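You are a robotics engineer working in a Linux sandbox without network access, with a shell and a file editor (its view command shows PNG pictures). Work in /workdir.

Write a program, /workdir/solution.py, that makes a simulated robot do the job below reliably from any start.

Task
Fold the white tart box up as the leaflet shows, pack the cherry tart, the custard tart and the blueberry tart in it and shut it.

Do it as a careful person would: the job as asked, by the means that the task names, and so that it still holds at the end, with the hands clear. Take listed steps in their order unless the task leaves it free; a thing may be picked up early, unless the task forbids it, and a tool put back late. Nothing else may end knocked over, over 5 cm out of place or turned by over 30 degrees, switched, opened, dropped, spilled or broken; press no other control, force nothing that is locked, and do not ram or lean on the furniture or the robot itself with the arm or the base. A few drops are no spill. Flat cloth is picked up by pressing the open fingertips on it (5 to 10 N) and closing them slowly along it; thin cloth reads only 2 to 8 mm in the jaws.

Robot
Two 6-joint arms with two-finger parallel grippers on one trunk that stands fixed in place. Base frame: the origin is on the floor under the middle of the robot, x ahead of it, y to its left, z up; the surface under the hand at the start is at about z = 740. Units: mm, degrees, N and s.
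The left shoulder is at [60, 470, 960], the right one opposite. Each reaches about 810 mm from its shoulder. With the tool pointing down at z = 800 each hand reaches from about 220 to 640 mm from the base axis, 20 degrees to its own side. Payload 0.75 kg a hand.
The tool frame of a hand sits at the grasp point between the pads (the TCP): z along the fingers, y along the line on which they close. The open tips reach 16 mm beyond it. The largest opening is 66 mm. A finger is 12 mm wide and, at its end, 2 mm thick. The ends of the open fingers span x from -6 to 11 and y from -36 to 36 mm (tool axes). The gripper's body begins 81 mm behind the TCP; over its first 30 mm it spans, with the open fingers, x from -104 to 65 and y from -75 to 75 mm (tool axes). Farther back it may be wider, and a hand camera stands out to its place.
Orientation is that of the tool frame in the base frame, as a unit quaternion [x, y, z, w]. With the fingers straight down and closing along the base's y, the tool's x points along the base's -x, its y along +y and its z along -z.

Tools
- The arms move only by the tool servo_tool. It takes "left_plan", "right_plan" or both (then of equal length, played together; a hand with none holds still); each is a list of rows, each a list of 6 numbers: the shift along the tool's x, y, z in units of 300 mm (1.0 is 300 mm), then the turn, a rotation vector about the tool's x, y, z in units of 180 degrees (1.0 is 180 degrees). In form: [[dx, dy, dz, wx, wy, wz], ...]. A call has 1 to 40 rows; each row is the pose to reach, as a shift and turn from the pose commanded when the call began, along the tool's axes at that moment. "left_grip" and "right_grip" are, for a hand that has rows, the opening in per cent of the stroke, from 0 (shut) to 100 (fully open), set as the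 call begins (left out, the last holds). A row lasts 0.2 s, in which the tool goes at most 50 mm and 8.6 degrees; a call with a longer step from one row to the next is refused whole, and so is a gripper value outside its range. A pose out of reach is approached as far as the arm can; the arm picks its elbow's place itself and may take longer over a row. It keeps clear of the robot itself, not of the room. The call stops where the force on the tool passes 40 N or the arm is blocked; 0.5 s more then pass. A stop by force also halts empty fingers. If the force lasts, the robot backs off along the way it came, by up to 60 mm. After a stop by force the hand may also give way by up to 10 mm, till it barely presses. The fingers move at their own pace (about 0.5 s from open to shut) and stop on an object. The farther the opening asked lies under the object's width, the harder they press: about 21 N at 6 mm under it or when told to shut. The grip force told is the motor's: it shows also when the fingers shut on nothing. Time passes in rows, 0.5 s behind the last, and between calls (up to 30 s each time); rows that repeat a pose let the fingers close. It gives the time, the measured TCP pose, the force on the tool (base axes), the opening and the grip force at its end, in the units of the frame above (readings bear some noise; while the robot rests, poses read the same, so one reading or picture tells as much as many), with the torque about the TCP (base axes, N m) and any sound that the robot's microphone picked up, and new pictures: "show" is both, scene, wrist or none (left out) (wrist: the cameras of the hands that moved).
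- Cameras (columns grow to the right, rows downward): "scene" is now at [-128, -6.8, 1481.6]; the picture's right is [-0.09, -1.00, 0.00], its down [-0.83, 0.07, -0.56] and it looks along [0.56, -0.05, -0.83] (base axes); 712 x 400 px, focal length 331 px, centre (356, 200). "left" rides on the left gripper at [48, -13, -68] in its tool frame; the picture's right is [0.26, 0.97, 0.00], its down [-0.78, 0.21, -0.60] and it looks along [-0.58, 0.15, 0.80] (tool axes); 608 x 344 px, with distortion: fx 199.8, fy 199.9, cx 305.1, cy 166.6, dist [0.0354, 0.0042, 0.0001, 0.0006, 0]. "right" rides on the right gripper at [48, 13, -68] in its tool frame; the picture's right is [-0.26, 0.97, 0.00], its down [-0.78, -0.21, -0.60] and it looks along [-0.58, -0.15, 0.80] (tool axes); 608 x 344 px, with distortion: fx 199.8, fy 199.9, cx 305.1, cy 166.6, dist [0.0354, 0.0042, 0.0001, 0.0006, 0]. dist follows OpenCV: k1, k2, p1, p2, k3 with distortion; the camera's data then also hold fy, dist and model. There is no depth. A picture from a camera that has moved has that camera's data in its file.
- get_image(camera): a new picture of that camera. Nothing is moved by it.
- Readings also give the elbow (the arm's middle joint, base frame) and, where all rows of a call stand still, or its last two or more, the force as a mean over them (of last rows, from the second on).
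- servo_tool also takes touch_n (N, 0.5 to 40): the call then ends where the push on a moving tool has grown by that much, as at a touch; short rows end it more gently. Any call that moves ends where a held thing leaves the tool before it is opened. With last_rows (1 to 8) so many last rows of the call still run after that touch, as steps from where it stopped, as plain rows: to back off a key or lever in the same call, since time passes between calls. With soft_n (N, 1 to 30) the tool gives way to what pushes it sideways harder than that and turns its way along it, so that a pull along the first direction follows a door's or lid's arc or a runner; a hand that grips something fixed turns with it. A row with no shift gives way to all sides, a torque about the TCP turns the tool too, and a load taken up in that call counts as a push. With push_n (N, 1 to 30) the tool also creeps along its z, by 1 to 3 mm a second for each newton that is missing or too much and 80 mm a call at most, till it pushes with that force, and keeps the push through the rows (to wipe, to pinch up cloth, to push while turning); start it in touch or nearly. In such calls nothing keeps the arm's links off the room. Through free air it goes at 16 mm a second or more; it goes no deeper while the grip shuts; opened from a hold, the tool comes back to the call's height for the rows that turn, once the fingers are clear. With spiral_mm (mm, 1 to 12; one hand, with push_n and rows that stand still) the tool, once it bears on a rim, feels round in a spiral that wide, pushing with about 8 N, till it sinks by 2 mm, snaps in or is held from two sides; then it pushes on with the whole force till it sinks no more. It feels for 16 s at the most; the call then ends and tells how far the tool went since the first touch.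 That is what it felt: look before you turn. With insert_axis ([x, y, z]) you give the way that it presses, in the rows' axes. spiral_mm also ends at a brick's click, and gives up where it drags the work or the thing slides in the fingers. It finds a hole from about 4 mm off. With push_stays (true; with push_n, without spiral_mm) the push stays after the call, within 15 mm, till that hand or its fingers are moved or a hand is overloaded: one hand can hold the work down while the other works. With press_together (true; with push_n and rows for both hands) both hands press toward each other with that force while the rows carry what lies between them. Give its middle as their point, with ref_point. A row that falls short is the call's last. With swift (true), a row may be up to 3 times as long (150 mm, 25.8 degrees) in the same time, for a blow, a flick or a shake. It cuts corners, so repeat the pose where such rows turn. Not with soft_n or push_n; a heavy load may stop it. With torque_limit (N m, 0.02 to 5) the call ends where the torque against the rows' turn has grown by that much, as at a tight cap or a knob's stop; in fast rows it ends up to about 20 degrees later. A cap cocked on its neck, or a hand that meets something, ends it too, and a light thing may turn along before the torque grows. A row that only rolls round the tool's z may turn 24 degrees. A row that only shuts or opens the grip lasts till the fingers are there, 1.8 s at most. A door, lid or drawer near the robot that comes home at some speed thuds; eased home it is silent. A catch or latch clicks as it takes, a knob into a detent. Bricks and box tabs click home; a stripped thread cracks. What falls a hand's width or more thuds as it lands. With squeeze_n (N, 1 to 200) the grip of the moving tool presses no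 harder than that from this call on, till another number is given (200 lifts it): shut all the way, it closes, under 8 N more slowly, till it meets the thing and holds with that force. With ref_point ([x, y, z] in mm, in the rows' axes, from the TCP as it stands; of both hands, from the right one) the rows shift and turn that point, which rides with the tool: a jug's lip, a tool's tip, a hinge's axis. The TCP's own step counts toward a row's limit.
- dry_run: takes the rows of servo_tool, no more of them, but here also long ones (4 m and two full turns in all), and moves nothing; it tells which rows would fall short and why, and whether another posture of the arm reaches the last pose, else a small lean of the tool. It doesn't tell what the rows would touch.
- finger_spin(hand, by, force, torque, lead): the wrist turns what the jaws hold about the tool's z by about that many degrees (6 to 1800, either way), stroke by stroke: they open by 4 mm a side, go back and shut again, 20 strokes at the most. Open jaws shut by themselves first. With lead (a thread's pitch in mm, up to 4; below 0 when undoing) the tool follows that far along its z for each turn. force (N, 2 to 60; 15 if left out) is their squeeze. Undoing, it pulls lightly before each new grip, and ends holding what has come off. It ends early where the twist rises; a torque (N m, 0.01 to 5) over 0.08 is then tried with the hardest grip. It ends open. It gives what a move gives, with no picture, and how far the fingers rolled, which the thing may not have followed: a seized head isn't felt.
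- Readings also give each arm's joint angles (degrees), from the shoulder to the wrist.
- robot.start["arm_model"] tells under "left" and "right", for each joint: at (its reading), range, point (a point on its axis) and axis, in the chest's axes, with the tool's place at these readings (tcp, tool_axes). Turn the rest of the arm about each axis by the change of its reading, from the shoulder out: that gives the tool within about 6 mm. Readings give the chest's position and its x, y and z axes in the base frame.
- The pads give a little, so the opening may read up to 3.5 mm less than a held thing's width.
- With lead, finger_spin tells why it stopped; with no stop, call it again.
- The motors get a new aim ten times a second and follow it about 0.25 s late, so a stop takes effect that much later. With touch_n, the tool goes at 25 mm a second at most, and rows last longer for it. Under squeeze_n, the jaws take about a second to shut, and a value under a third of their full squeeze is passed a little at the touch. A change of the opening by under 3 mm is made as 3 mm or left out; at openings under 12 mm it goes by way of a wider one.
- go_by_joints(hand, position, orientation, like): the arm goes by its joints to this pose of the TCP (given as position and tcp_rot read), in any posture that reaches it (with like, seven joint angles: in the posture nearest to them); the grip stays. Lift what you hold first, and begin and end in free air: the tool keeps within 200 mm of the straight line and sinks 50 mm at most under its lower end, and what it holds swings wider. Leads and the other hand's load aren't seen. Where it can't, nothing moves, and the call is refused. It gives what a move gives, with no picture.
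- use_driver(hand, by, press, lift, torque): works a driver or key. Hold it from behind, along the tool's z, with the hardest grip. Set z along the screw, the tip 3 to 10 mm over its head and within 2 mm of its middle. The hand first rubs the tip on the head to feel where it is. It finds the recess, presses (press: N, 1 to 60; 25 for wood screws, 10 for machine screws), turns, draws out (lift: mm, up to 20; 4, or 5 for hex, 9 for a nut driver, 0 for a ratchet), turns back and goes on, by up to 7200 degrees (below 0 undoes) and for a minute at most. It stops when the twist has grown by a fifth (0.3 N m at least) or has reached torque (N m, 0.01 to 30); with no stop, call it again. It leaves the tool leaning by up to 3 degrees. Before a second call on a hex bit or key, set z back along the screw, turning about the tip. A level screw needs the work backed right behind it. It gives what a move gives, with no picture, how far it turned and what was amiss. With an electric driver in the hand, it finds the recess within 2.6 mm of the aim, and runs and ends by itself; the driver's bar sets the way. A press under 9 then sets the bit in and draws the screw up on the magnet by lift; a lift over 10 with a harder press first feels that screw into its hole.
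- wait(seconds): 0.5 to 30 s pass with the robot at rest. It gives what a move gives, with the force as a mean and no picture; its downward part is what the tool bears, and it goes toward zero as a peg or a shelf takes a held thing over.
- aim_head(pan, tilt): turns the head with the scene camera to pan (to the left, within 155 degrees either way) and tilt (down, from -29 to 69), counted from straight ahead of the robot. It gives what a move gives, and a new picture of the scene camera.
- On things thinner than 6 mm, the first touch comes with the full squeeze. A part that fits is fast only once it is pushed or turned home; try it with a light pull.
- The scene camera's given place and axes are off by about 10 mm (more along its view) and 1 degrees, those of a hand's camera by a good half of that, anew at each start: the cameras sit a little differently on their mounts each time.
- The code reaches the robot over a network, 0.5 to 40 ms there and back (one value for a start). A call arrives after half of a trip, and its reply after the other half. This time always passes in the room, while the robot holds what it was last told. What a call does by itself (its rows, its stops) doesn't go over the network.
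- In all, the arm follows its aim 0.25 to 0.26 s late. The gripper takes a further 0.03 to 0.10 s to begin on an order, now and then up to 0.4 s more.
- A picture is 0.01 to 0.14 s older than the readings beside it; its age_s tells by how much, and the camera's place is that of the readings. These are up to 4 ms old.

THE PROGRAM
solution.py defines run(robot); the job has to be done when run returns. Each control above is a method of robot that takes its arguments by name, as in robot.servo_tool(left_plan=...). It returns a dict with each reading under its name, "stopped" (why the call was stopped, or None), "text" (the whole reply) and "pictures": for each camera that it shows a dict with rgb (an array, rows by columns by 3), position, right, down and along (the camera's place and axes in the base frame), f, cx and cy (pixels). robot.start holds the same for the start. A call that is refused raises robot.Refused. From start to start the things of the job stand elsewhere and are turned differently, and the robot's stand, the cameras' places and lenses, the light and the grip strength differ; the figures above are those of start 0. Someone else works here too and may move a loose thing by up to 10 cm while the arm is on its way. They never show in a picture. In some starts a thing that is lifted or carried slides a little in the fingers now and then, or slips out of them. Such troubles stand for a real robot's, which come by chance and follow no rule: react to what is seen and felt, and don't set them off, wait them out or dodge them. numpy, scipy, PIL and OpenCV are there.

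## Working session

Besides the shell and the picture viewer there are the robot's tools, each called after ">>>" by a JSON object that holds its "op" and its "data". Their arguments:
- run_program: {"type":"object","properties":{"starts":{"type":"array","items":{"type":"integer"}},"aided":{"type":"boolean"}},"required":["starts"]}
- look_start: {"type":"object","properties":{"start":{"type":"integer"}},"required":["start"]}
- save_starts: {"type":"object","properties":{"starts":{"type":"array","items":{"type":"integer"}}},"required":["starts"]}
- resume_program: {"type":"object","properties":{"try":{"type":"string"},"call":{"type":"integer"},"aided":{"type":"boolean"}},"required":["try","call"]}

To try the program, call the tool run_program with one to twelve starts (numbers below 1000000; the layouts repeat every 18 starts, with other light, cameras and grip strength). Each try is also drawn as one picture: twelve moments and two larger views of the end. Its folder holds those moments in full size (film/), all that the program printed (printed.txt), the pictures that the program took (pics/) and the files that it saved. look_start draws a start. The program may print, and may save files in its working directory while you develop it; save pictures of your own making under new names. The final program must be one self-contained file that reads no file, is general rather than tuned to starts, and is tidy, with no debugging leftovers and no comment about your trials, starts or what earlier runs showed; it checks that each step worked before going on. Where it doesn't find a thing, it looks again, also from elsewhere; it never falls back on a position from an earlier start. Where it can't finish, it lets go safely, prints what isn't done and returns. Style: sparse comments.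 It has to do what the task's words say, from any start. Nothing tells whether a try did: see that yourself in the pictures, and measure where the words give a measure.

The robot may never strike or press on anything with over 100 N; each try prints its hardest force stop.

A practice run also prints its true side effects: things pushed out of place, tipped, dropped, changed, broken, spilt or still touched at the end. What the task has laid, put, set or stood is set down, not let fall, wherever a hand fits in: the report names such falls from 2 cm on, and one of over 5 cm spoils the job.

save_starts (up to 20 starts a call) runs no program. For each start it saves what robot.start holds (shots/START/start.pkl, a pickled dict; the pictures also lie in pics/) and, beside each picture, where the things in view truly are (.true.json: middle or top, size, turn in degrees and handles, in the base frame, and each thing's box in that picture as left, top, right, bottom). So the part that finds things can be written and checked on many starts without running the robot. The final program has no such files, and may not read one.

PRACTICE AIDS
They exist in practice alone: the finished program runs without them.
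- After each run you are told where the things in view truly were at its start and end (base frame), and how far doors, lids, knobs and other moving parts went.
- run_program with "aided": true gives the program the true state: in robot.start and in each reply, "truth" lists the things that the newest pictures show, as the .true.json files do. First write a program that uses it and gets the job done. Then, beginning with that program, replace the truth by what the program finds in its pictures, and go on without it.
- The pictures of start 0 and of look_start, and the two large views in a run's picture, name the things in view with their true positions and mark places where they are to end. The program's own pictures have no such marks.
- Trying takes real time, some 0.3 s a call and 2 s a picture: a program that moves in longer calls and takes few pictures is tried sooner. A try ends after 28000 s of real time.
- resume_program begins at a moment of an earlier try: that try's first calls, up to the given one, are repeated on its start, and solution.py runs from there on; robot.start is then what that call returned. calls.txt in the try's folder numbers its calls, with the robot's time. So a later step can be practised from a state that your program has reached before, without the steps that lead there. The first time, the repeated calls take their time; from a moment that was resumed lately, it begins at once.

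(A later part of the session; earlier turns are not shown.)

```bash
cd /workdir && cat src/a_base.py src/b_box.py
```

```text
from contextlib import suppress
from functools import partial
from itertools import islice, product

import cv2
import numpy as np
from scipy.ndimage import map_coordinates
from scipy.optimize import least_squares
from scipy.spatial.transform import Rotation

rad, deg, norm = np.radians, np.degrees, np.linalg.norm
TABLE = 740.
SIGN = {'left': -1, 'right': 1}
OTHER = {'left': 'right', 'right': 'left'}
TIP = np.array([2.5, 0, 15.5])


class Failed(Exception):
    pass


class Stopped(Failed):
    pass


class NoRoom(Failed):
    pass


# ---------------------------------------------------------------- poses

def unit(v):
    return np.asarray(v, float) / norm(v)


def cos(a):
    return np.cos(rad(a))


def sin(a):
    return np.sin(rad(a))


def rx(a):
    return np.array([[1, 0, 0], [0, cos(a), -sin(a)], [0, sin(a), cos(a)]])


def ry(a):
    return np.array([[cos(a), 0, sin(a)], [0, 1, 0], [-sin(a), 0, cos(a)]])


def rz(a):
    return np.array([[cos(a), -sin(a), 0], [sin(a), cos(a), 0], [0, 0, 1]])


def rotv(v):
    return cv2.Rodrigues(rad(np.asarray(v, float)))[0]


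def logr(R):
    return deg(Rotation.from_matrix(R).as_rotvec())


def pose(R=np.eye(3), p=(0, 0, 0)):
    T = np.eye(4)
    T[:3, :3], T[:3, 3] = R, p
    return T


def shift(*d):
    return pose(p=d)


def inv(T):
    return pose(T[:3, :3].T, -T[:3, :3].T @ T[:3, 3])


def tf(T, P):
    return np.asarray(P, float) @ T[:3, :3].T + T[:3, 3]


def place(R, p, at=TIP):
    """The pose with orientation R whose point `at` lies at p."""
    return pose(R, np.asarray(p, float) - R @ np.asarray(at, float))


def blend(A, B, t, at=TIP):
    R = A[:3, :3] @ rotv(logr(A[:3, :3].T @ B[:3, :3]) * t)
    return place(R, tf(A, at) * (1 - t) + tf(B, at) * t, at)


def apart(A, B, at=TIP):
    return norm(tf(A, at) - tf(B, at)), norm(logr(A[:3, :3].T @ B[:3, :3]))


def flat_pose(x, y, yaw):
    return pose(rz(yaw), [x, y, TABLE])


def bearing(v):
    return deg(np.arctan2(v[1], v[0]))


def yaw_of(T):
    return bearing(T[:, 0])


def tilt_of(axis):
    return deg(np.arccos(np.clip(axis[2], -1, 1)))


def wrap(a):
    return (a + 180) % 360 - 180


DOWN = ry(180)


# ---------------------------------------------------------------- arms

Q_MIN = np.array([-175, -104, 2, -175, -105, -175])
Q_MAX = np.array([175, 70, 178, 175, 126, 175])
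STIFFNESS = np.array([.75, 3.5, 3.6, .8, 1.9, .2])  # N m per degree


def shoulder(hand):
    return np.array([60, -470. * SIGN[hand], 960])


def chain(hand, q):
    """Tool pose, and a point and the axis of each joint."""
    s, p0 = SIGN[hand], shoulder(hand)
    R1 = rz(s * q[0])
    R2 = R1 @ ry(q[1])
    R3 = R2 @ ry(q[2])
    R4 = R3 @ rz(s * q[3])
    R5 = R4 @ ry(q[4])
    R6 = R5 @ rz(s * q[5])
    p1 = p0 + R2 @ [59.55, 0, 300]
    p2 = p1 + R3[:, 2] * 300
    axes = np.array([[0, 0, s], R1[:, 1], R2[:, 1], s * R3[:, 2], R4[:, 1], s * R5[:, 2]])
    return pose(R6, p2 + R6[:, 2] * 199.8), np.array([p0, p0, p1, p2, p2, p2]), axes


def fk(hand, q):
    return chain(hand, q)[0]


def ik(hand, T):
    s = SIGN[hand]
    w = T[:3, 3] - T[:3, 2] * 199.8 - shoulder(hand)
    upper, kink = np.hypot(59.55, 300), np.arctan2(59.55, 300)
    c = (w @ w - upper ** 2 - 300 ** 2) / (600 * upper)
    if abs(c) > 1:
        return None
    bend = np.arccos(c)
    rise = np.arctan2(np.hypot(w[0], w[1]), w[2]) - np.arctan2(300 * np.sin(bend), upper + 300 * c)
    q1, q2, q3 = deg([np.arctan2(w[1], w[0]), rise - kink, bend + kink])
    M = (rz(q1) @ ry(q2 + q3)).T @ T[:3, :3]
    q4, q5, q6 = deg([np.arctan2(M[1, 2], M[0, 2]), np.arccos(np.clip(M[2, 2], -1, 1)),
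                      np.arctan2(M[2, 1], -M[2, 0])])
    return np.array([s * q1, q2, q3, s * q4, q5, s * q6])


def joint_margin(hand, T):
    q = ik(hand, T)
    return -99 if q is None else min((q - Q_MIN).min(), (Q_MAX - q).min())


def gravity_torque(hand, q):
    T, P, A = chain(hand, q)
    masses = ((P[0] + P[2]) / 2, .8, 1), ((P[2] + P[3]) / 2, .8, 2), (tf(T, [-8, 0, -130]), .9, 5)
    return sum(m * (np.arange(6) <= last) * (A * np.cross(p - P, [0, 0, -.00981])).sum(1)
               for p, m, last in masses)


def read_pose(reply, hand):
    return pose(Rotation.from_quat(reply[hand + '_tcp_rot']).as_matrix(), reply[hand + '_position'])


class Arm:
    """One arm: where it truly is, and what to command so that it gets to a goal."""

    def __init__(self, hand):
        self.hand = hand
        self.cal = np.zeros(18)  # joint offsets, sag per N m, camera mount
        # A joint trails its command by a constant, by its weight, and by friction.
        self.lag = np.c_[np.zeros(6), [0, .05, 0, 0, 0, 0], [.15, .5, .45, .15, .4, .25], [0, .04, .04, 0, 0, 0]]
        spread = ([.05, 0, .1, 0], [.2, .05, .2, .03], [.2, .08, .2, .05], [.1, .3, .1, 0], [.1, .3, .2, 0],
                  [.1, 0, .1, 0])
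        self.lag_cov = np.array([np.diag(np.square(s)) for s in spread])
        self.sense = np.zeros(6)
        self.load, self.press, self.trim = np.zeros(6), 0, 0
        self.command = self.goal = None

    def read(self, reply):
        self.q = np.delete(reply[self.hand + '_joint angles'], 2).astype(float)
        told = read_pose(reply, self.hand)
        for _ in range(2):
            T, P, A = chain(self.hand, self.q)
            J = np.r_[np.cross(A, T[:3, 3] - P).T, A.T * 100]
            miss = np.r_[told[:3, 3] - T[:3, 3], 100 * rad(logr(told[:3, :3] @ T[:3, :3].T))]
            self.q += deg(np.linalg.solve(J.T @ J + np.eye(6) * 100, J.T @ miss))
        self.width, self.grip_force = reply[self.hand + '_gripper_width'], reply[self.hand + '_finger_force']
        self.force = np.array(reply.get(self.hand + '_mean force', reply[self.hand + '_force']))

    def error(self, q, cal=None):
        cal = self.cal if cal is None else cal
        return cal[:6] + cal[6:12] * gravity_torque(self.hand, q)

    @property
    def pose(self):
        return fk(self.hand, self.q + self.error(self.q))

    def solve(self, T):
        q = ik(self.hand, T)
        if q is None:
            raise Failed('a pose is out of reach')
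        return q - self.error(q)

    def lag_terms(self, q):
        G = gravity_torque(self.hand, q)
        return np.c_[np.ones(6), G, -self.sense, -self.sense * abs(G)]

    def give(self, q, load):
        """How far the joints yield to a force (load[:3]) exerted at a tool point (load[3:])."""
        T, P, A = chain(self.hand, q)
        return np.cross(A, tf(T, load[3:]) - P) @ load[:3] / 1000 / STIFFNESS

    def downward(self, q, strain):
        """The downward force that a strain of the joints amounts to."""
        T, P, A = chain(self.hand, q)
        J = np.r_[np.cross(A, T[:3, 3] - P).T / 1000, A.T * .1]
        return -np.linalg.solve(J @ J.T + np.eye(6) * 1e-4, J @ (strain * STIFFNESS))[2]

    def commands(self, path, load, free):
        """Poses to command along a path, and the joints that end up sliding."""
        pressing = load[:3].any()
        loaded = pressing or self.load[:3].any()
        last = self.q if free else self.solve(self.goal)
        run, out = np.zeros(6), []
        for i, T in enumerate(path):
            q = self.solve(T)
            step, last, t = q - last, q, (i + 1) / len(path)
            self.sense = np.clip(self.sense * (.5 if pressing else .8) + step / (.1 if loaded else .07), -1, 1)
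            run = np.where(run * step > 0, run + step, step)
            lag = self.lag_terms(q) * self.lag
            give = self.give(q, self.load) * (1 - t) + self.give(q, load) * t
            if pressing:
                # What is added against friction must neither lift the hand off nor trip the force stop.
                press, added = self.downward(q, give), -self.downward(q, lag[:, 2:].sum(1))
                excess = added - np.clip(added, -.15 * press, max(0, min(.25 * press, 27 - press)))
                give += self.give(q, np.r_[0, 0, excess, load[3:]])
            out.append(fk(self.hand, q - lag.sum(1) + give))
        self.goal, self.load = path[-1], load
        lesson = abs(run) > .6, self.lag_terms(q), q - lag.sum(1)
        if not pressing:
            # Left on, what is added against friction would make the joints creep past the goal.
            out += [out[-1], fk(self.hand, q - lag[:, :2].sum(1))]
            self.sense = np.zeros(6)
        return out, lesson

    def learn(self, sliding, terms, commanded):
        seen = self.q - commanded
        for j in np.flatnonzero(sliding):
            P, h = self.lag_cov[j], terms[j]
            gain = P @ h / (h @ P @ h + .01)
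            self.lag[j] += gain * np.clip(seen[j] - h @ self.lag[j], -.6, .6)
            P += np.diag([.0005, 0, .0005, 0]) - np.outer(gain, h @ P)


def divide(start, path, step, turn, at=TIP, least=1):
    out = []
    for T in path:
        far, angle = apart(start, T, at)
        n = int(max(least, np.ceil(far / step - 1e-6), np.ceil(angle / turn - 1e-6)))
        out += [blend(start, T, (i + 1) / n, at) for i in range(n)]
        start = T
    return out


class Mover:
    def __init__(self, robot):
        self.robot = robot
        self.arm = {hand: Arm(hand) for hand in SIGN}
        self.clicks = 0
        self.take(robot.start)

    def take(self, reply):
        self.clicks += str(reply.get('heard')).count('click')
        for arm in self.arm.values():
            arm.read(reply)
        return reply

    def wait(self, seconds):
        self.take(self.robot.wait(seconds=seconds))

    def anchor(self, hand):
        """Make the commanded pose known by commanding the present one."""
        arm = self.arm[hand]
        T = fk(hand, arm.q)
        with suppress(self.robot.Refused):
            self.take(self.robot.go_by_joints(hand=hand, position=T[:3, 3].tolist(),
                                              orientation=Rotation.from_matrix(T[:3, :3]).as_quat().tolist(),
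                                              like=np.insert(arm.q, 2, 0).tolist()))
        arm.command, arm.goal, arm.load = T, arm.pose, np.zeros(6)

    def go(self, hand, *path, step=25, turn=6, rows=1, hold=0, free=True, grip=None, press=None, at=TIP,
           push=(0, 0), carrying=False, **options):
        """Lead the hand through true poses; press is a downward force at the tool point `at`."""
        arm = self.arm[hand]
        if press and arm.press:
            felt = norm(arm.force)
            arm.trim = .8 * arm.trim + np.clip(felt, .85 * arm.press, 30) - felt
            arm.trim = np.clip(arm.trim, -.6 * press, .3 * press)
        elif press is not None:
            arm.trim = 0
        if press is not None:
            arm.press = press
        load = arm.load if press is None else np.r_[push, -press - arm.trim, at]
        free = free and not load[:3].any() and not arm.load[:3].any()
        if press:
            rows = max(rows, int(abs(arm.solve(path[-1]) - arm.solve(arm.goal)).max() / 5 / len(path)))
        commands, lesson = arm.commands(divide(arm.goal, path, step, turn, least=rows), load, free)
        plan = divide(arm.command, commands, 48, 8.3, at=(0, 0, 0)) + commands[-1:] * hold
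        if grip is not None:
            options[hand + '_grip'] = float(np.clip(grip / .66, 0, 100))
        while plan:
            part, plan = plan[:40], plan[40:]
            steps = [inv(arm.command) @ T for T in part]
            options[hand + '_plan'] = [(D[:3, 3] / 300).tolist() + (logr(D[:3, :3]) / 180).tolist() for D in steps]
            reply = self.take(self.robot.servo_tool(**options))
            arm.command = read_pose(reply, hand) if reply['stopped'] else part[-1]
            if reply['stopped']:
                other = self.arm[OTHER[hand]]
                other.command = read_pose(reply, other.hand)
                if other.press:
                    self.go(other.hand, other.goal)
            if 'left the tool' in (reply['stopped'] or '') and not carrying:
                nearest = np.argmin([sum(apart(arm.command, T)) for T in part])
                plan = divide(arm.command, part[nearest:] + plan, 48, 8.3, at=(0, 0, 0))
            elif reply['stopped'] or 'out of reach' in reply['text']:
                arm.command, arm.goal, arm.load, arm.press = read_pose(reply, hand), arm.pose, np.zeros(6), 0
                raise Stopped('the %s hand was stopped (%s)' % (hand, reply['stopped'] or 'out of reach'))
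        if free and norm(arm.force) < 4:
            arm.learn(*lesson)

    def miss(self, hand, at=TIP):
        arm = self.arm[hand]
        return tf(arm.pose, at) - tf(arm.goal, at)

    def settle(self, hand, tolerance=.8):
        for _ in range(3):
            if norm(self.miss(hand)) > tolerance:
                self.go(hand, self.arm[hand].goal)

    def insist(self, hand, at=TIP, limit=12, tolerance=1.):
        """Push on until a tool point is where it should be, against what resists it."""
        arm = self.arm[hand]
        goal, extra = arm.goal, np.zeros(3)
        for _ in range(4):
            miss = tf(goal, at) - tf(arm.pose, at)
            if norm(miss) < tolerance or norm(extra) > limit - .1:
                break
            extra += miss
            extra *= min(1, limit / norm(extra))
            self.go(hand, shift(*extra) @ goal, free=False, rows=2)

    def rise(self, hand, height, **options):
        """Go up, and toward the shoulder as far as the arm's reach asks for."""
        T = self.arm[hand].goal
        inward, up = unit(shoulder(hand)[:2] - T[:2, 3]), max(0, TABLE + height - tf(T, TIP)[2])
        for back in (0, 5, 10, 20, 35):
            above = shift(*inward * back, up) @ T
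            if joint_margin(hand, above) > 0 and ik(hand, above)[2] > 22:
                break
        self.go(hand, above, **options)


# ---------------------------------------------------------------- clearance

def hand_blocks(hand, width):
    """The gripper as blocks (low corner, high corner) in the tool frame."""
    w, y = width / 2, 13 * SIGN[hand]
    blocks = [[(-37, -75, -108), (17, 75, -78)], [(-40, -35, -215), (30, 35, -108)],
              [(17, y - 22, -110), (65, y + 22, -66)], [(-118, -25, -145), (-37, 25, -95)]]
    for back, front, half, thick in ((0, 15.5, 7, 5), (-16, 0, 13, 11), (-36, -16, 20, 18), (-78, -36, 28, 26)):
        blocks += [[(-half, w, back), (half, w + thick, front)], [(-half, -w - thick, back), (half, -w, front)]]
    return np.array(blocks, float)


GRID = np.stack(np.meshgrid(*[[0, .5, 1]] * 3), -1).reshape(-1, 1, 3)
DECK = np.array([[(-400, -605, 0), (185, 605, 833)]], float)


def block_points(blocks):
    return (blocks[:, 0] + GRID * (blocks[:, 1] - blocks[:, 0])).reshape(-1, 3)


def block_gap(blocks, points):
    outside = np.maximum(blocks[:, None, 0] - points, points - blocks[:, None, 1])
    return (norm(np.maximum(outside, 0), axis=-1) + np.minimum(outside.max(-1), 0)).min()


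def forearm(hand, T):
    _, P, _ = chain(hand, ik(hand, T))
    return np.linspace(P[2], P[3], 8)


# ---------------------------------------------------------------- the box

# Blank frame: origin under the middle of the base, x to the front wall, y to the far side.
CARD = 3.


def mirrored(half):
    half = np.array(half, float)
    return np.vstack([half, half[::-1] * [1, -1]])


def make_panels():
    """name: (parent, crease frame with y outward, outline on the flat blank)"""
    def crease(x, y, outward):
        return pose(rz(outward - 90), [x, y, CARD / 2])

    panels = {
        'base': (None, None, mirrored([(89.1, 84), (-89, 84)])),
        'front': ('base', crease(89.1, 0, 0), mirrored([(142.3, 85.2), (89.1, 85.2)])),
        'top': ('front', crease(142.3, 0, 0), mirrored([(149, 81.3), (142.3, 81.3)])),
        'inner': ('top', crease(149, 0, 0),
                  mirrored([(200, 27), (203, 30), (203, 61), (200, 64), (200, 78.6), (149, 81.3)])),
        'back': ('base', crease(-89, 0, 180), mirrored([(-89, 84), (-142, 84)])),
        'lid': ('back', crease(-142, 0, 180), mirrored([(-142, 79.4), (-310.4, 79.4)])),
        'flap': ('lid', crease(-310.4, 0, 180), mirrored([(-310.4, 75), (-356, 63.5)]))}
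    side = np.array([(86.3, 84), (86.3, 137.2), (-86.3, 137.2), (-86.3, 84)])
    ear = np.array([(85.7, 87), (145.7, 87), (145.7, 125.3), (125.5, 135.1), (85.7, 135.1)])
    wing = np.array([(-148.5, 79.4), (-150, 87), (-158, 99.5), (-174, 112), (-197.5, 124.7), (-286.5, 124.7),
                     (-304, 79.4)])
    for name, s in (('near', -1), ('far', 1)):
        panels[name + ' side'] = ('base', crease(0, 84 * s, 90 * s), (side * [1, s])[::s])
        panels[name + ' wing'] = ('lid', crease(-242, 79.4 * s, 90 * s), (wing * [1, s])[::s])
        for end, e in (('front', 1), ('back', -1)):
            panels['%s %s ear' % (name, end)] = (name + ' side', crease(85.7 * e, 111 * s, 90 - 90 * e),
                                                 (ear * [e, s])[::e * s])
    return panels


PANELS = make_panels()
CREASES = list(PANELS)[1:]
LOCKED = {'front': 90., 'top': 81., 'inner': 98., 'near side': 90., 'far side': 90., 'near front ear': 90.,
          'far front ear': 90.}


def length_of(name):
    _, crease, outline = PANELS[name]
    return tf(inv(crease), np.c_[outline, np.zeros(len(outline))])[:, 1].max()


def along_outline(outline, spacing):
    return np.vstack([np.linspace(a, b, int(norm(b - a) / spacing) + 1, endpoint=False)
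                      for a, b in zip(outline, np.roll(outline, -1, 0))])


RIMS = {name: along_outline(np.c_[p[2], np.full(len(p[2]), CARD / 2)], 12) for name, p in PANELS.items()}


class Box:
    def __init__(self, base, angle=()):
        self.base = base
        self.angle = dict.fromkeys(CREASES, 0.)
        self.angle.update(angle)

    def slack(self):
        """By how much each crease may have moved by itself."""
        locked = self.angle['inner'] > 85
        return np.array([.01 if abs(a) < 1 or locked and name in LOCKED else 2. for name, a in self.angle.items()])

    def frames(self):
        """For each panel, the pose that takes it from the flat blank to the room."""
        out = {'base': self.base}
        for name in CREASES:
            parent, crease, _ = PANELS[name]
            out[name] = out[parent] @ crease @ pose(rx(self.angle[name])) @ inv(crease)
        return out

    def crease(self, name):
        return self.frames()[PANELS[name][0]] @ PANELS[name][1]

    def corners(self):
        return [tf(F, np.c_[PANELS[name][2], np.full(len(PANELS[name][2]), CARD / 2)])
                for name, F in self.frames().items()]

    def rims(self, but=()):
        return np.vstack([tf(F, RIMS[name]) for name, F in self.frames().items() if name not in but])


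def span(name, low, high):
    return [{name: angle} for angle in np.arange(low, high + 1, 4.)]
```

```bash
cd /workdir; cat src/dev.py src/x1.py src/f_run.py; cat work/mk.sh work/final.sh
```

```text
# ======== development hooks
import pickle, time
np.set_printoptions(precision=1, suppress=True, linewidth=220)
CAL8={'left':[0.92,1.39,-0.8,-3.39,0.55,-0.51, 0,-0.07,-0.03,0.22,0.05,0.32, -2.41,0.33,0.6,-0.31,0.16,0.21],
      'right':[-1.31,1.1,-1.33,2.53,1.46,-1.46, 0,-0.06,0.19,-0.44,0.33,0.22, -3.43,4.5,3.38,0.02,-0.72,-0.36]}
TRUE={'front':'front wall','top':'wall top','inner':'inner wall','back':'back wall','lid':'lid','flap':'lid flap'}
for n_,t_ in (('near','left'),('far','right')):
    TRUE.update({n_+' side':t_+' side',n_+' wing':t_+' lid wing',n_+' front ear':t_+' front ear',n_+' back ear':t_+' back ear'})
def short(n): return ''.join(w[0] for w in n.split()) if ' ' in n else n[:3]
def true_box(things,box):
    th={t['name']:t for t in things}; src=[];dst=[]
    for n,t in TRUE.items():
        t=th.get('white tart box '+t)
        if t: box.angle[n]=t['now']
    if box.angle['top']>60 and box.angle['front']==0: box.angle['front']=90.
    b0=box.base; box.base=np.eye(4); F=box.frames(); box.base=b0
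    for n in ('front','back','near side','far side','top','inner','lid','flap'):
        t=th.get('white tart box '+TRUE[n])
        if t and PANELS[n][0]=='base':
            src.append(tf(F[n],PANELS[n][1][:3,3])[:2]); dst.append(t['pivot'][:2])
    if 'white tart box' in th: src.append([0,0]); dst.append(th['white tart box']['centre'][:2])
    if len(src)>1:
        s=np.array(src,float)@[1,1j]; d=np.array(dst,float)@[1,1j]; a=np.angle(((d-d.mean())*np.conj(s-s.mean())).sum()); c=d.mean()-s.mean()*np.exp(1j*a)
        box.base=flat_pose(c.real,c.imag,deg(a))
    return th
def say(box): return '(%.1f %.1f %.1f) '%(*box.base[:2,3],yaw_of(box.base))+' '.join('%s=%.0f'%(short(n),a) for n,a in box.angle.items() if abs(a)>.6)
class Spy:
    """wraps the robot: logs all replies"""
    def __init__(s,robot): s.r=robot; s.start=robot.start; s.log=[dict(robot.start)]; s.Refused=robot.Refused; s.job=None
    def __getattr__(s,name):
        def call(**kw):
            r=getattr(s.r,name)(**kw); e=dict(r); e['call']=name; s.log.append(e)
            if s.job: e['cal']={h:a.cal.copy() for h,a in s.job.arm.items()}; e['goal']={h:a.goal for h,a in s.job.arm.items()}
            n=[l[:170] for l in r.get('text','').split('\n') if not l.startswith(('stops so','clock','left_','right_','chest','head','left joints','right joints','scene','left cam','right cam'))]
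            if n and name!='get_image' or r.get('stopped') or r.get('sound'): print('  NOTE',len(s.log)-1,*[l.split('; the comm')[0].split('(the read')[0] for l in n])
            return r
        return call
    def save(s): pickle.dump(s.log,open('log.pkl','wb'))

import base64, zlib
STATE=None; STATES=[]
class Dev(Job):
    mend=False; depth=0
    def n(s): return len(s.robot.log)-1
    def truth(s,things=None):
        b=Box(s.box.base,s.last if hasattr(s,'last') else ()); th=true_box(things or s.robot.get_image(camera='scene')['truth'],b); s.last=dict(b.angle); return b,th
    def sight(s,name):
        n=len(s.calibration.sights); super().sight(name); s.robot.log[-1]['tag']='sight'
        if len(s.calibration.sights)==n: print('  sight rejected',name,s.n())
    def view(s,name,slack=None):
        v=super().view(name,slack); e=s.robot.log[-1]; e['camera']=v.camera
        if s.box: e['box']=(s.box.base,dict(s.box.angle))
        if name=='scene': s.scene_i=s.n()
        return v
    def follow(s,start,views,guesses):
        r=super().follow(start,views,guesses); s.share=r[0]; s.robot.log[s.scene_i]['guesses']=[[dict(x) for x in g] for g in guesses]; return r
    def look(s,*g):
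        v=super().look(*g); e=s.robot.log[s.scene_i]; e['tag']='look'; e['views']=len(v)
        if not e.get('truth'):
            if g: print('#',s.scene_i,say(s.box))
            return v
        b,th=s.truth(e['truth']); D=inv(b.base)@s.box.base; d=np.r_[s.box.base[:2,3]-b.base[:2,3],yaw_of(D)]; e['true']=(b.base,dict(b.angle))
        bad={n:s.box.angle[n] for n in CREASES if abs(s.box.angle[n]-b.angle[n])>4 and 'white tart box '+TRUE[n] in th}
        jump=not hasattr(s,'d0') or abs(d-s.d0).max()>1.5; s.d0=d
        if g or bad or jump or s.share<.55: print('#',s.scene_i,'(%.0f %.0f %.0f)'%(*b.base[:2,3],yaw_of(b.base)),*['%s=%.0f'%(short(n),b.angle[n]) for n in CREASES if any(n in x[0] for x in g)],'err',d,'sh%.2f'%s.share,*['SAW %s=%.0f/%.0f'%(short(n),a,b.angle[n]) for n,a in bad.items()])
        if s.mend: s.box.angle.update({n:b.angle[n] for n,a in bad.items() if abs(a-b.angle[n])>8})
        return v
    def peek(s,tag):
        if not s.robot.start.get('truth'): return
        b,th=s.truth(); s.robot.log[-1]['tag']=tag; D=inv(s.box.base)@b.base; R=b.base[:3,:3].T
        print('   ',s.n(),tag,'d(%.0f %.0f %.1f)'%(*D[:2,3],yaw_of(D)),*['%s=%.0f'%(short(n),a) for n,a in b.angle.items() if abs(a-s.box.angle[n])>1.5],*['%s F%s m%s w%.0f/%.0f'%(h[0],(R@a.force).round(),(R@s.miss(h)).round(),a.width,a.grip_force) for h,a in s.arm.items() if not s.parked(h)])
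    def find_tarts(s):
        super().find_tarts(); e=s.robot.log[s.scene_i]
        if e.get('truth'):
            T={t['name']:t for t in e['truth']}; d={k[:2]:(c-T[k+' tart']['centre'][:2]).round() for k,c in s.tarts.items() if k+' tart' in T}
            if max(norm(x) for x in d.values())>5: print('  tarts off',s.n(),d)
    def carry(s,kind,hand,pick,put):
        print('  carry',s.n(),kind,hand,tf(pick,PAD)[:2].round(),'->',tf(put,PAD)[:2].round(),'slants',[round(deg(np.arccos(-T[2,2]))) for T in (pick,put)]); super().carry(kind,hand,pick,put)
    def set_down(s,hand,T,above=24):
        if not 40<s.arm[hand].width<48: print('    w',s.arm[hand].width)
        super().set_down(hand,T,above)
    def slide(s,r): print('  slide',s.n(),'to (%.0f %.0f %.0f)'%(*r[-1][:2,3],yaw_of(r[-1]))); super().slide(r)
    def drag(s,r): print('  drag',s.n(),'to (%.0f %.0f %.0f)'%(*r[-1][:2,3],yaw_of(r[-1]))); super().drag(r)
    def survey(s,n):
        if s.box.angle['near side']>3 or (STATE and len(s.calibration.places)>2): return
        super().survey(n)
    def get_bearings(s):
        if not STATE: super().get_bearings()
    def bring(s,*a):
        if not (STATE and not s.depth): super().bring(*a)
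    def see_to(s,what,done,*a,**k):
        if done(): return
        s.mark(what); s.depth+=1
        try: super().see_to(what,done,*a,**k)
        finally: s.depth-=1
    def pack_tarts(s): s.mark('pack'); super().pack_tarts()
    def tuck_flap(s,t): s.peek('tipped'); super().tuck_flap(t); s.peek('tucked')
    def mark(s,what):
        n=s.n()+(STATE[1] if STATE else 0); print('==',n,what,'t%.0f'%(time.time()-s.t0))
        c=s.calibration
        s.marks[n]=zlib.compress(pickle.dumps(dict(arm={h:dict(a.__dict__) for h,a in s.arm.items()},cal=(c.head,c.mounts,c.places,c.sights),box=(s.box.base,dict(s.box.angle)),
            room=(s.room.outline,np.float16(s.room.edge),np.float16(s.room.obstacle)),tarts=dict(s.tarts),more=dict(axes=dict(s.axes),unsure=set(s.unsure),clicks=s.clicks),lean=s.room.lean)))
    def restore(s,blob):
        d=pickle.loads(zlib.decompress(base64.b64decode(blob))); c=s.calibration
        for h in SIGN: s.arm[h].__dict__.update(d['arm'][h])
        c.head,c.mounts,c.places,c.sights=d['cal']; s.box=Box(*d['box']); s.tarts=d['tarts']; s.last=dict(s.box.angle)
        s.room.outline=d['room'][0]; s.room.edge,s.room.obstacle=map(np.float32,d['room'][1:]); s.room.lean=d.get('lean',np.array([.3,0,0]))
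        s.__dict__.update(d.get('more',dict(axes={k:UP for k in TARTS},unsure=set(),clicks=2)))
def run(robot):
    global STATE
    r=Spy(robot); st=r.start
    if STATES:
        sg=list(st['left_position'])+list(st['right_position']) if 'left_position' in st else list(list(st['pictures'].values())[0]['rgb'][::7,::7].mean((0,1)))*2
        STATE=min(STATES,key=lambda x:norm(np.subtract(x[2],sg))); print('state',STATE[3],STATE[1])
    if STATE: Calibration.__init__=lambda s,arms,start: setattr(s,'arms',arms)
    if 'left_position' not in r.start: Arm.read0,Arm.read=Arm.read,lambda s,x: s.read0(x) if 'left_position' in x else None
    j=Dev(r); r.job=j; j.t0=time.time(); j.marks={'off':STATE[1] if STATE else 0}
    if STATE: j.restore(STATE[0])
    try: script(j)
    except Failed as e: print('FAILED',e)
    finally: r.save(); pickle.dump(j.marks,open('marks.pkl','wb')); print('calls',j.n(),'real',round(time.time()-j.t0))


def run(robot):
    Job(robot).do()
# mk.sh [try call]...
cd /workdir; cat src/a_base.py src/b_box.py src/c_see.py src/d_plan.py src/e_job.py src/dev.py src/x1.py src/s.py > solution.py
python3 - "$@" >> solution.py <<'P'
import pickle,base64,sys,numpy as np
a=sys.argv[1:]
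def sig(r): return [float(x) for x in (r['left_position']+r['right_position'] if 'left_position' in r else list(list(r['pictures'].values())[0]['rgb'][::7,::7].mean((0,1)))*2)]
for t,c in zip(a[::2],a[1::2]):
    c,m=(c.split(':')*2)[:2]
    L=pickle.load(open('runs/%s/log.pkl'%t,'rb')); M=pickle.load(open('runs/%s/marks.pkl'%t,'rb')); off=M.get('off',0)
    print('STATES.append((%r,%s,%r,%r))'%(base64.b64encode(M[int(m)]),c,sig(L[int(c)-off]),t))
P
python3 -m py_compile solution.py
cd /workdir; cat src/a_base.py src/b_box.py src/c_see.py src/d_plan.py src/e_job.py src/f_run.py > solution.py; python3 -m py_compile solution.py
```

```bash
cd /workdir && grep -n "def curl_front" -A42 work/src_ctx9a/e_job.py; ls runs | tail -60; grep -l "fro=" runs/*/printed.txt | tail -30
```

```text
516:    def curl_front(self):
517-        """Curl the front wall up and the inner wall over and down, and press its tabs home."""
518-        hand, turn = 'right', need(self.curling_turn())
519-        lead, trail = partial(self.at_front, turn, 1), partial(self.at_front, turn, -1)
520-        if self.box.angle['front'] < 15:
521-            self.go(hand, self.approach(hand, inv(self.box.base) @ lead(216, 3.5, 45), grip=0), step=15)
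522-            self.settle(hand)
523-            self.go(hand, lead(191, 3.5, 45), step=6, free=False)
524-            self.go(hand, lead(187, 17, 45), lead(182, 30, 45), lead(171, 47, 45), step=6, free=False)
525-        else:
526-            self.go(hand, self.approach(hand, inv(self.box.base) @ lead(185, 47, 45), 130, grip=0), step=15)
527-        self.go(hand, lead(150, 65, 45), lead(120, 75, 45), lead(108, 75, 45), step=6, free=False)
528-        self.go(hand, lead(108, 75, 45, 28), grip=28, rows=2, free=False)
529-        for x, z in ((86, 72), (76, 70), (70, 64), (67, 56), (78, 56), (78, 50)):
530-            self.go(hand, lead(x, z, 45, 28), step=5, free=False)
531-        self.go(hand, trail(95, 33, 22, 38), grip=38, turn=4, free=False)
532-        for x, z, width in ((94, 25, 42), (93, 15, 35), (92, 8, 30), (92, 2, 30), (92, 3, 23), (92, 3, 16), (92, 4, 10)):
533-            self.go(hand, trail(x, z, 0, width), grip=width, turn=4, rows=3, free=False)
534-        self.go(hand, trail(91, 5, 0, 9), grip=0, rows=3, hold=3, free=False)
535-        for force in (8, 14, 20, 26):
536-            if self.clicks < 2:
537-                self.go(hand, trail(91, 2, 0, 9), press=force, rows=3, hold=2)
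538-        self.go(hand, trail(91, 5, 0, 9), press=0, rows=3, free=False)
539-        self.go(hand, trail(95, 6, 0, 20), grip=20, rows=3, free=False)
540-        self.go(hand, trail(95, 90, 0, 20), free=False)
541-        self.box.angle.update(LOCKED)
542-
543-    def lock_front(self):
544-        def rooms():
545-            yield self.room.support(tf(self.box.base, [92, 0, 0])) - 33
546-            yield from self.hold_rooms('left', -50, 30)
547-            yield self.curling_turn()[1]
548-
549-        def action(_):
550-            if self.box.angle['front'] < 15 and self.box.angle['inner'] < 12:
551-                self.raise_inner()
552-            self.bring(rooms)
553-            self.hold('left', -50, 30)
554-            self.curl_front()
555-
556-        def press(attempt):
557-            self.hold('right', 86, 20, 55, 66 - 36 * attempt)
558-            self.go('right', self.arm['right'].goal, press=22 + 4 * attempt, rows=4, hold=3)
033_start8
034_start8
035_start8
036_start8
037_start8
038_start8
039_start8
040_start8
041_start8
042_start8
043_start8
044_start8
045_start8
046_start8
047_start8
048_start8
049_start8
050_start8
051_start8
052_start8
053_start8
054_start8
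055_start8
056_start8
057_start8
058_start8
059_start11
059_start16
059_start3
059_start8
060_start2
060_start7
060_start8
061_start8
062_start19
062_start21
062_start27
062_start31
062_start33
062_start34
063_start27
064_start21
065_start27
066_start21
067_start27
068_start27
069_start27
070_start36
070_start38
070_start40
070_start41
070_start42
070_start43
070_start44
070_start46
070_start47
070_start48
070_start50
070_start53
071_start44
runs/058_start8/printed.txt
runs/060_start2/printed.txt
runs/060_start7/printed.txt
runs/060_start8/printed.txt
runs/061_start8/printed.txt
runs/062_start19/printed.txt
runs/062_start21/printed.txt
runs/062_start27/printed.txt
runs/062_start31/printed.txt
runs/062_start33/printed.txt
runs/063_start27/printed.txt
runs/064_start21/printed.txt
runs/065_start27/printed.txt
runs/066_start21/printed.txt
runs/067_start27/printed.txt
runs/068_start27/printed.txt
runs/069_start27/printed.txt
runs/070_start36/printed.txt
runs/070_start38/printed.txt
runs/070_start40/printed.txt
runs/070_start41/printed.txt
runs/070_start42/printed.txt
runs/070_start43/printed.txt
runs/070_start44/printed.txt
runs/070_start46/printed.txt
runs/070_start47/printed.txt
runs/070_start48/printed.txt
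runs/070_start50/printed.txt
runs/070_start53/printed.txt
runs/071_start44/printed.txt
```

```bash
cd /workdir && for r in runs/070_*; do echo "== $r"; grep -A14 "lock the front" $r/printed.txt | cut -c1-170 | awk '/fold the far back ear/{exit} {print}'; grep -E "^# .*(fs=|ns=)" $r/printed.txt | grep -oE " (fs|ns)=[0-9]+" | tr -d '\n'; echo; done; cat work/h3.py
```

```text
== runs/070_start36
== 407 lock the front wall t824
  NOTE 438 stopped in row 2 (right hand): the held thing left the tool
  NOTE 444 stopped in row 3 (right hand): the held thing left the tool
  NOTE 451 heard: click, click
# 455 (397 -20 -81) fro=90 top=80 inn=99 ns=90 nfe=90 fs=89 ffe=90 err [ 1.  -4.7 -1.1] sh0.78
 fs=31 fs=86 ns=22 ns=52 ns=92 ns=90 fs=89
== runs/070_start38
== 369 lock the front wall t776
  NOTE 396 stopped in row 4 (right hand): the held thing left the tool
  NOTE 399 stopped in row 2 (right hand): the held thing left the tool
  NOTE 403 stopped in row 5 (right hand): the held thing left the tool
  NOTE 412 heard: click, click
# 416 (399 -28 -81) fro=90 top=81 inn=98 ns=90 nfe=90 fs=90 ffe=90 err [-0.3 -0.9 -0.1] sh0.91
 fs=27 fs=82 fs=93 ns=22 ns=39 ns=88 ns=90 fs=90
== runs/070_start40
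== 392 lock the front wall t825
  carry 395 cherry right [ 397. -295.] -> [ 360. -305.] slants [8, 8]
  NOTE 449 stopped in row 3 (right hand): the held thing left the tool
  NOTE 455 heard: click, click
# 459 (398 -29 -82) fro=90 top=80 inn=99 ns=90 nfe=90 fs=89 ffe=90 err [ 1.4 -2.2 -0.5] sh0.86
 fs=20 fs=37 fs=86 fs=92 ns=29 ns=82 ns=93 ns=90 fs=89
== runs/070_start41
== 427 lock the front wall t912
# 430 (385 -31 -76) err [8.4 1.5 0.3] sh0.65
  NOTE 463 stopped in row 3 (right hand): the held thing left the tool
  NOTE 470 heard: click, click
# 474 (386 -31 -75) fro=90 top=80 inn=99 ns=90 nfe=90 fs=90 ffe=90 err [ 7.6  1.6 -0.1] sh0.76
 fs=27 fs=82 fs=94 fs=96 ns=18 ns=45 ns=90 ns=90 fs=90
== runs/070_start42
== 374 lock the front wall t746
# 377 (400 -31 -82) err [-2.  -0.4  0.4] sh0.85
  NOTE 396 stopped in row 4 (left hand): the force on the tool passed its limit at 40 N 
lock the front wall: the right hand was stopped (stopped in row 4 (left hand): the force on the tool passed its limit at 40 N (the readings are from after the stop); the 
# 405 (394 -5 -82) fro=36 top=1 inn=20 ns=86 nfe=87 fs=86 ffe=87 err [-2.5 -1.   0.2] sh0.86
  NOTE 434 stopped in row 4 (right hand): the held thing left the tool
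  NOTE 438 stopped in row 2 (right hand): the held thing left the tool
  NOTE 446 heard: click, click
# 449 (396 -3 -82) fro=90 top=80 inn=100 ns=89 nfe=90 fs=89 ffe=90 err [-2.  -1.7  0.5] sh0.78
 fs=30 fs=86 ns=5 ns=32 ns=86 ns=86 fs=86 ns=89 fs=89
== runs/070_start43
== 444 lock the front wall t875
  NOTE 474 stopped in row 3 (right hand): the held thing left the tool
  NOTE 484 heard: click, click
# 488 (397 -31 -82) fro=90 top=80 inn=99 ns=90 nfe=90 fs=89 ffe=90 err [0.7 0.7 0. ] sh0.81
 fs=6 fs=35 fs=45 fs=42 fs=86 ns=0 ns=26 ns=75 ns=87 ns=90 fs=89
== runs/070_start44
== 353 lock the front wall t723
  carry 356 custard right [ 484. -296.] -> [ 515. -280.] slants [8, 8]
# 378 (400 -29 -83) err [-3.9  1.6 -0.3] sh0.91 SAW nbe=-1/-6
# 387 (400 -29 -83) err [-3.7  1.8 -0.1] sh0.85 SAW nbe=-1/-6
# 420 (402 -29 -83) fro=52 top=34 inn=70 ns=84 nfe=87 fs=86 ffe=87 err [-3.4  1.4  0. ] sh0.78 SAW top=51/34 SAW inn=55/70 SAW nbe=-1/-6
# 424 (402 -29 -83) err [-3.6  1.9 -0.1] sh0.83 SAW top=51/34 SAW inn=55/70 SAW nbe=-1/-6
  NOTE 438 stopped in row 3 (right hand): the force on the tool passed its limit at 53 N 
lock the front wall: the right hand was stopped (stopped in row 3 (right hand): the force on the tool passed its limit at 53 N (the readings are from after the stop); the
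# 447 (401 -26 -82) fro=52 top=34 inn=68 ns=84 nfe=87 fs=86 ffe=87 err [-3.9  1.6 -0.2] sh0.89 SAW fro=48/52 SAW top=52/34 SAW inn=54/68 SAW nbe=-1/-6
# 450 (401 -26 -82) err [-4.1  1.6 -0.2] sh0.87 SAW fro=48/52 SAW top=52/34 SAW inn=54/68 SAW nbe=-1/-6
# 458 (401 -26 -82) err [-4.   1.9 -0.2] sh0.83 SAW top=50/34 SAW inn=52/68 SAW nbe=-1/-6
  NOTE 472 stopped in row 3 (right hand): the force on the tool passed its limit at 53 N 
lock the front wall: the right hand was stopped (stopped in row 3 (right hand): the force on the tool passed its limit at 53 N (the readings are from after the stop); the
# 481 (402 -21 -82) fro=52 top=32 inn=70 ns=84 nfe=87 fs=84 ffe=87 err [-3.8  1.4 -0.3] sh0.92 SAW fro=48/52 SAW top=52/32 SAW inn=54/70 SAW nbe=-1/-6
# 484 (402 -21 -82) err [-4.3  1.7 -0.4] sh0.91 SAW fro=48/52 SAW top=52/32 SAW inn=54/70 SAW nbe=-1/-6
# 492 (402 -21 -82) err [-4.   1.9 -0.4] sh0.82 SAW top=50/32 SAW inn=53/70 SAW nbe=-1/-6
  NOTE 511 stopped in row 4 (right hand): the held thing left the tool
# 522 (401 -20 -82) fro=52 top=34 inn=71 ns=84 nfe=87 fs=86 ffe=87 err [-3.   1.7  0. ] sh0.83 SAW top=52/34 SAW inn=55/71 SAW nbe=-1/-6
# 533 (399 -16 -82) err [-3.8  1.3 -0.3] sh0.91 SAW top=52/34 SAW inn=56/71 SAW nbe=-1/-6
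# 540 (399 -17 -82) err [-3.9  2.2 -0.2] sh0.83 SAW top=51/34 SAW inn=55/71 SAW nbe=-1/-6
  NOTE 545 stopped in row 2 (left hand): the force on the tool passed its limit at 40 N 
lock the front wall: the right hand was stopped (stopped in row 2 (left hand): the force on the tool passed its limit at 40 N (the readings are from after the stop); the 
# 554 (396 2 -83) fro=52 top=34 inn=70 ns=84 nfe=87 fs=86 ffe=87 err [-4.   1.6 -0.2] sh0.93 SAW top=53/34 SAW inn=55/70 SAW nbe=-1/-6
Not done: fold the box, pack the tarts, shut the box (could not lock the front wall).
calls 554 real 1180
 fs=4 fs=30 fs=85 fs=93 ns=26 ns=84 ns=84 fs=86 ns=84 fs=86 ns=84 fs=84 ns=84 fs=86 ns=84 fs=86
== runs/070_start46
== 419 lock the front wall t836
  carry 422 custard right [ 452. -298.] -> [ 515. -280.] slants [8, 8]
  tarts off 439 {'bl': array([-5., -1.]), 'ch': array([-2.,  1.]), 'cu': array([-2., -1.])}
  NOTE 468 stopped in row 3 (right hand): the held thing left the tool
  NOTE 473 stopped in row 3 (right hand): the held thing left the tool
  NOTE 477 stopped in row 3 (right hand): the held thing left the tool
# 488 (402 -30 -81) fro=52 top=34 inn=71 ns=83 nfe=86 fs=86 ffe=87 err [-2.3 -0.8 -0.4] sh0.78 SAW top=52/34 SAW inn=56/71
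# 492 (402 -30 -82) err [-2.6  0.5 -0.3] sh0.85 SAW top=51/34 SAW inn=55/71
  NOTE 506 stopped in row 3 (right hand): the force on the tool passed its limit at 48 N 
lock the front wall: the right hand was stopped (stopped in row 3 (right hand): the force on the tool passed its limit at 48 N (the readings are from after the stop); the
# 515 (400 -28 -82) fro=52 top=34 inn=69 ns=83 nfe=86 fs=86 ffe=87 err [-3.2  0.6 -0.3] sh0.89 SAW top=52/34 SAW inn=54/69
# 518 (400 -28 -82) err [-3.1  0.6 -0.5] sh0.80 SAW top=52/34 SAW inn=54/69
# 527 (400 -28 -81) err [-2.5  0.8 -0.6] sh0.82 SAW top=51/34 SAW inn=53/69
  NOTE 542 stopped in row 2 (right hand): the held thing left the tool
  NOTE 548 stopped in row 2 (right hand): the held thing left the tool
  NOTE 549 stopped in row 1 (right hand): the held thing left the tool
# 560 (401 -26 -81) fro=53 top=35 inn=71 ns=83 nfe=86 fs=86 ffe=87 err [-2.7 -0.1 -0.4] sh0.79 SAW top=52/35 SAW inn=55/71 SAW nfe=91/86
# 571 (399 -24 -81) err [-2.7  0.5 -0.5] sh0.79 SAW top=52/35 SAW inn=56/71 SAW nfe=91/86
# 580 (399 -25 -81) err [-2.3  0.8 -0.3] sh0.83 SAW top=52/35 SAW inn=55/71 SAW nfe=91/86
  NOTE 595 stopped in row 5 (right hand): the held thing left the tool
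  NOTE 599 stopped in row 3 (right hand): the held thing left the tool
  NOTE 603 stopped in row 5 (right hand): the held thing left the tool
# 614 (400 -23 -81) fro=53 top=35 inn=71 ns=83 nfe=86 fs=86 ffe=87 err [-2.  -0.4 -0.3] sh0.81 SAW top=52/35 SAW inn=56/71 SAW nfe=91/86
# 625 (399 -22 -81) err [-2.5  0.7 -0.4] sh0.82 SAW top=52/35 SAW inn=56/71 SAW nfe=91/86
--
lock the front wall: the right hand was stopped (stopped in row 3 (right hand): the force on the tool passed its limit at 49 N (the readings are from after the stop); the
# 657 (400 -20 -81) fro=52 top=33 inn=69 ns=83 nfe=86 fs=86 ffe=87 err [-3.1  0.2 -0.2] sh0.90 SAW top=52/33 SAW inn=54/69
Not done: fold the box, pack the tarts, shut the box (could not lock the front wall).
calls 657 real 1396
 fs=8 fs=8 fs=55 fs=10 fs=37 fs=86 fs=94 ns=27 ns=83 ns=87 ns=83 fs=86 ns=83 fs=86 ns=83 fs=86 ns=83 fs=86 ns=83 fs=86
== runs/070_start47
== 442 lock the front wall t834
# 485 (395 -34 -82) fro=90 top=76 inn=103 ns=88 nfe=90 fs=90 ffe=90 err [-0.1  0.9 -0.1] sh0.73 SAW top=81/76 SAW inn=97/103
== 492 press the tabs home t953
# 495 (392 -31 -82) err [0.1 0.5 0.1] sh0.76 SAW top=81/76 SAW inn=98/103
  NOTE 501 heard: click, click
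 fs=0 fs=19 fs=48 fs=73 fs=72 fs=93 ns=26 ns=82 ns=87 ns=88 fs=90
== runs/070_start48
== 345 lock the front wall t700
  carry 348 blueberry right [ 504. -292.] -> [ 520. -295.] slants [8, 8]
  tarts off 367 {'ch': array([4., 7.]), 'cu': array([6., 6.]), 'bl': array([6., 5.])}
  NOTE 402 stopped in row 5 (right hand): the held thing left the tool
# 414 (399 -30 -83) fro=90 top=76 inn=103 ns=90 nfe=90 fs=90 ffe=90 err [2.9 4.3 0.5] sh0.86 SAW top=81/76 SAW inn=98/103
== 421 press the tabs home t861
# 424 (397 -28 -83) err [2.7 3.7 0.7] sh0.86 SAW top=81/76 SAW inn=98/103
  NOTE 427 heard: click, click
 fs=15 fs=43 fs=90 ns=30 ns=86 ns=91 ns=90 fs=90
== runs/070_start50
== 440 lock the front wall t901
  NOTE 469 stopped in row 4 (right hand): the held thing left the tool
  NOTE 475 stopped in row 4 (right hand): the held thing left the tool
  NOTE 484 heard: click, click
# 487 (397 -29 -81) fro=90 top=80 inn=100 ns=89 nfe=90 fs=90 ffe=90 err [ 3.  -1.3 -0.3] sh0.87
 fs=29 fs=81 fs=81 fs=93 ns=28 ns=83 ns=89 fs=90
== runs/070_start53
== 466 lock the front wall t958
  NOTE 485 stopped in row 3 (left hand): the force on the tool passed its limit at 40 N 
lock the front wall: the right hand was stopped (stopped in row 3 (left hand): the force on the tool passed its limit at 40 N (the readings are from after the stop); the 
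# 494 (389 -3 -76) fro=41 top=1 inn=19 ns=91 nfe=87 fs=86 ffe=87 err [ 0.6 -0.4 -0.2] sh0.83
  NOTE 520 stopped in row 4 (right hand): the held thing left the tool
  NOTE 523 stopped in row 2 (right hand): the held thing left the tool
  NOTE 529 stopped in row 5 (right hand): the held thing left the tool
  NOTE 530 stopped in row 1 (right hand): the held thing left the tool
  NOTE 537 heard: click, click
# 541 (389 -2 -76) fro=90 top=80 inn=99 ns=90 nfe=90 fs=90 ffe=90 err [ 0.1  0.1 -0.5] sh0.75
 fs=27 fs=43 fs=86 ns=32 ns=83 ns=90 ns=91 fs=86 ns=90 fs=90
exec(open('work/hd.py').read())
exec(open('src/e_job.py').read().split('class Carrier')[0].split('def stretch')[0])
def ft(side,w): return TIP+[0,side*w/2,0]
def show(run,a,b):
    L=pickle.load(open('runs/%s/log.pkl'%run,'rb')); base=[e for e in L[:a+1] if 'box' in e][-1]['box'][0]; print(run)
    for i in range(a,b):
        e=L[i]
        if 'box' in e: base=e['box'][0]
        if e.get('call')!='servo_tool': continue
        A=Arm('right'); A.cal=e['cal']['right']; A.read(e); T=inv(base)@A.pose; P=sorted([tf(T,ft(s,A.width)) for s in (1,-1)],key=lambda p:p[0]); R=base[:3,:3].T
        print(i,'lead %5.1f %5.1f %5.1f trail %5.1f %5.1f w%.0f/%.0f sl%.0f'%(*P[0],*P[1][[0,2]],A.width,A.grip_force,deg(np.arctan2(-T[0,2],-T[2,2]))),'F',(R@A.force).round(),'L',(R@np.array(e['left_force'])).round(),(e['stopped'] or '')[:20],e.get('heard') or '')
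if __name__=='__main__':
    for a in sys.argv[1:]:
        r,i,j=a.split(':'); show(r,int(i),int(j))
```

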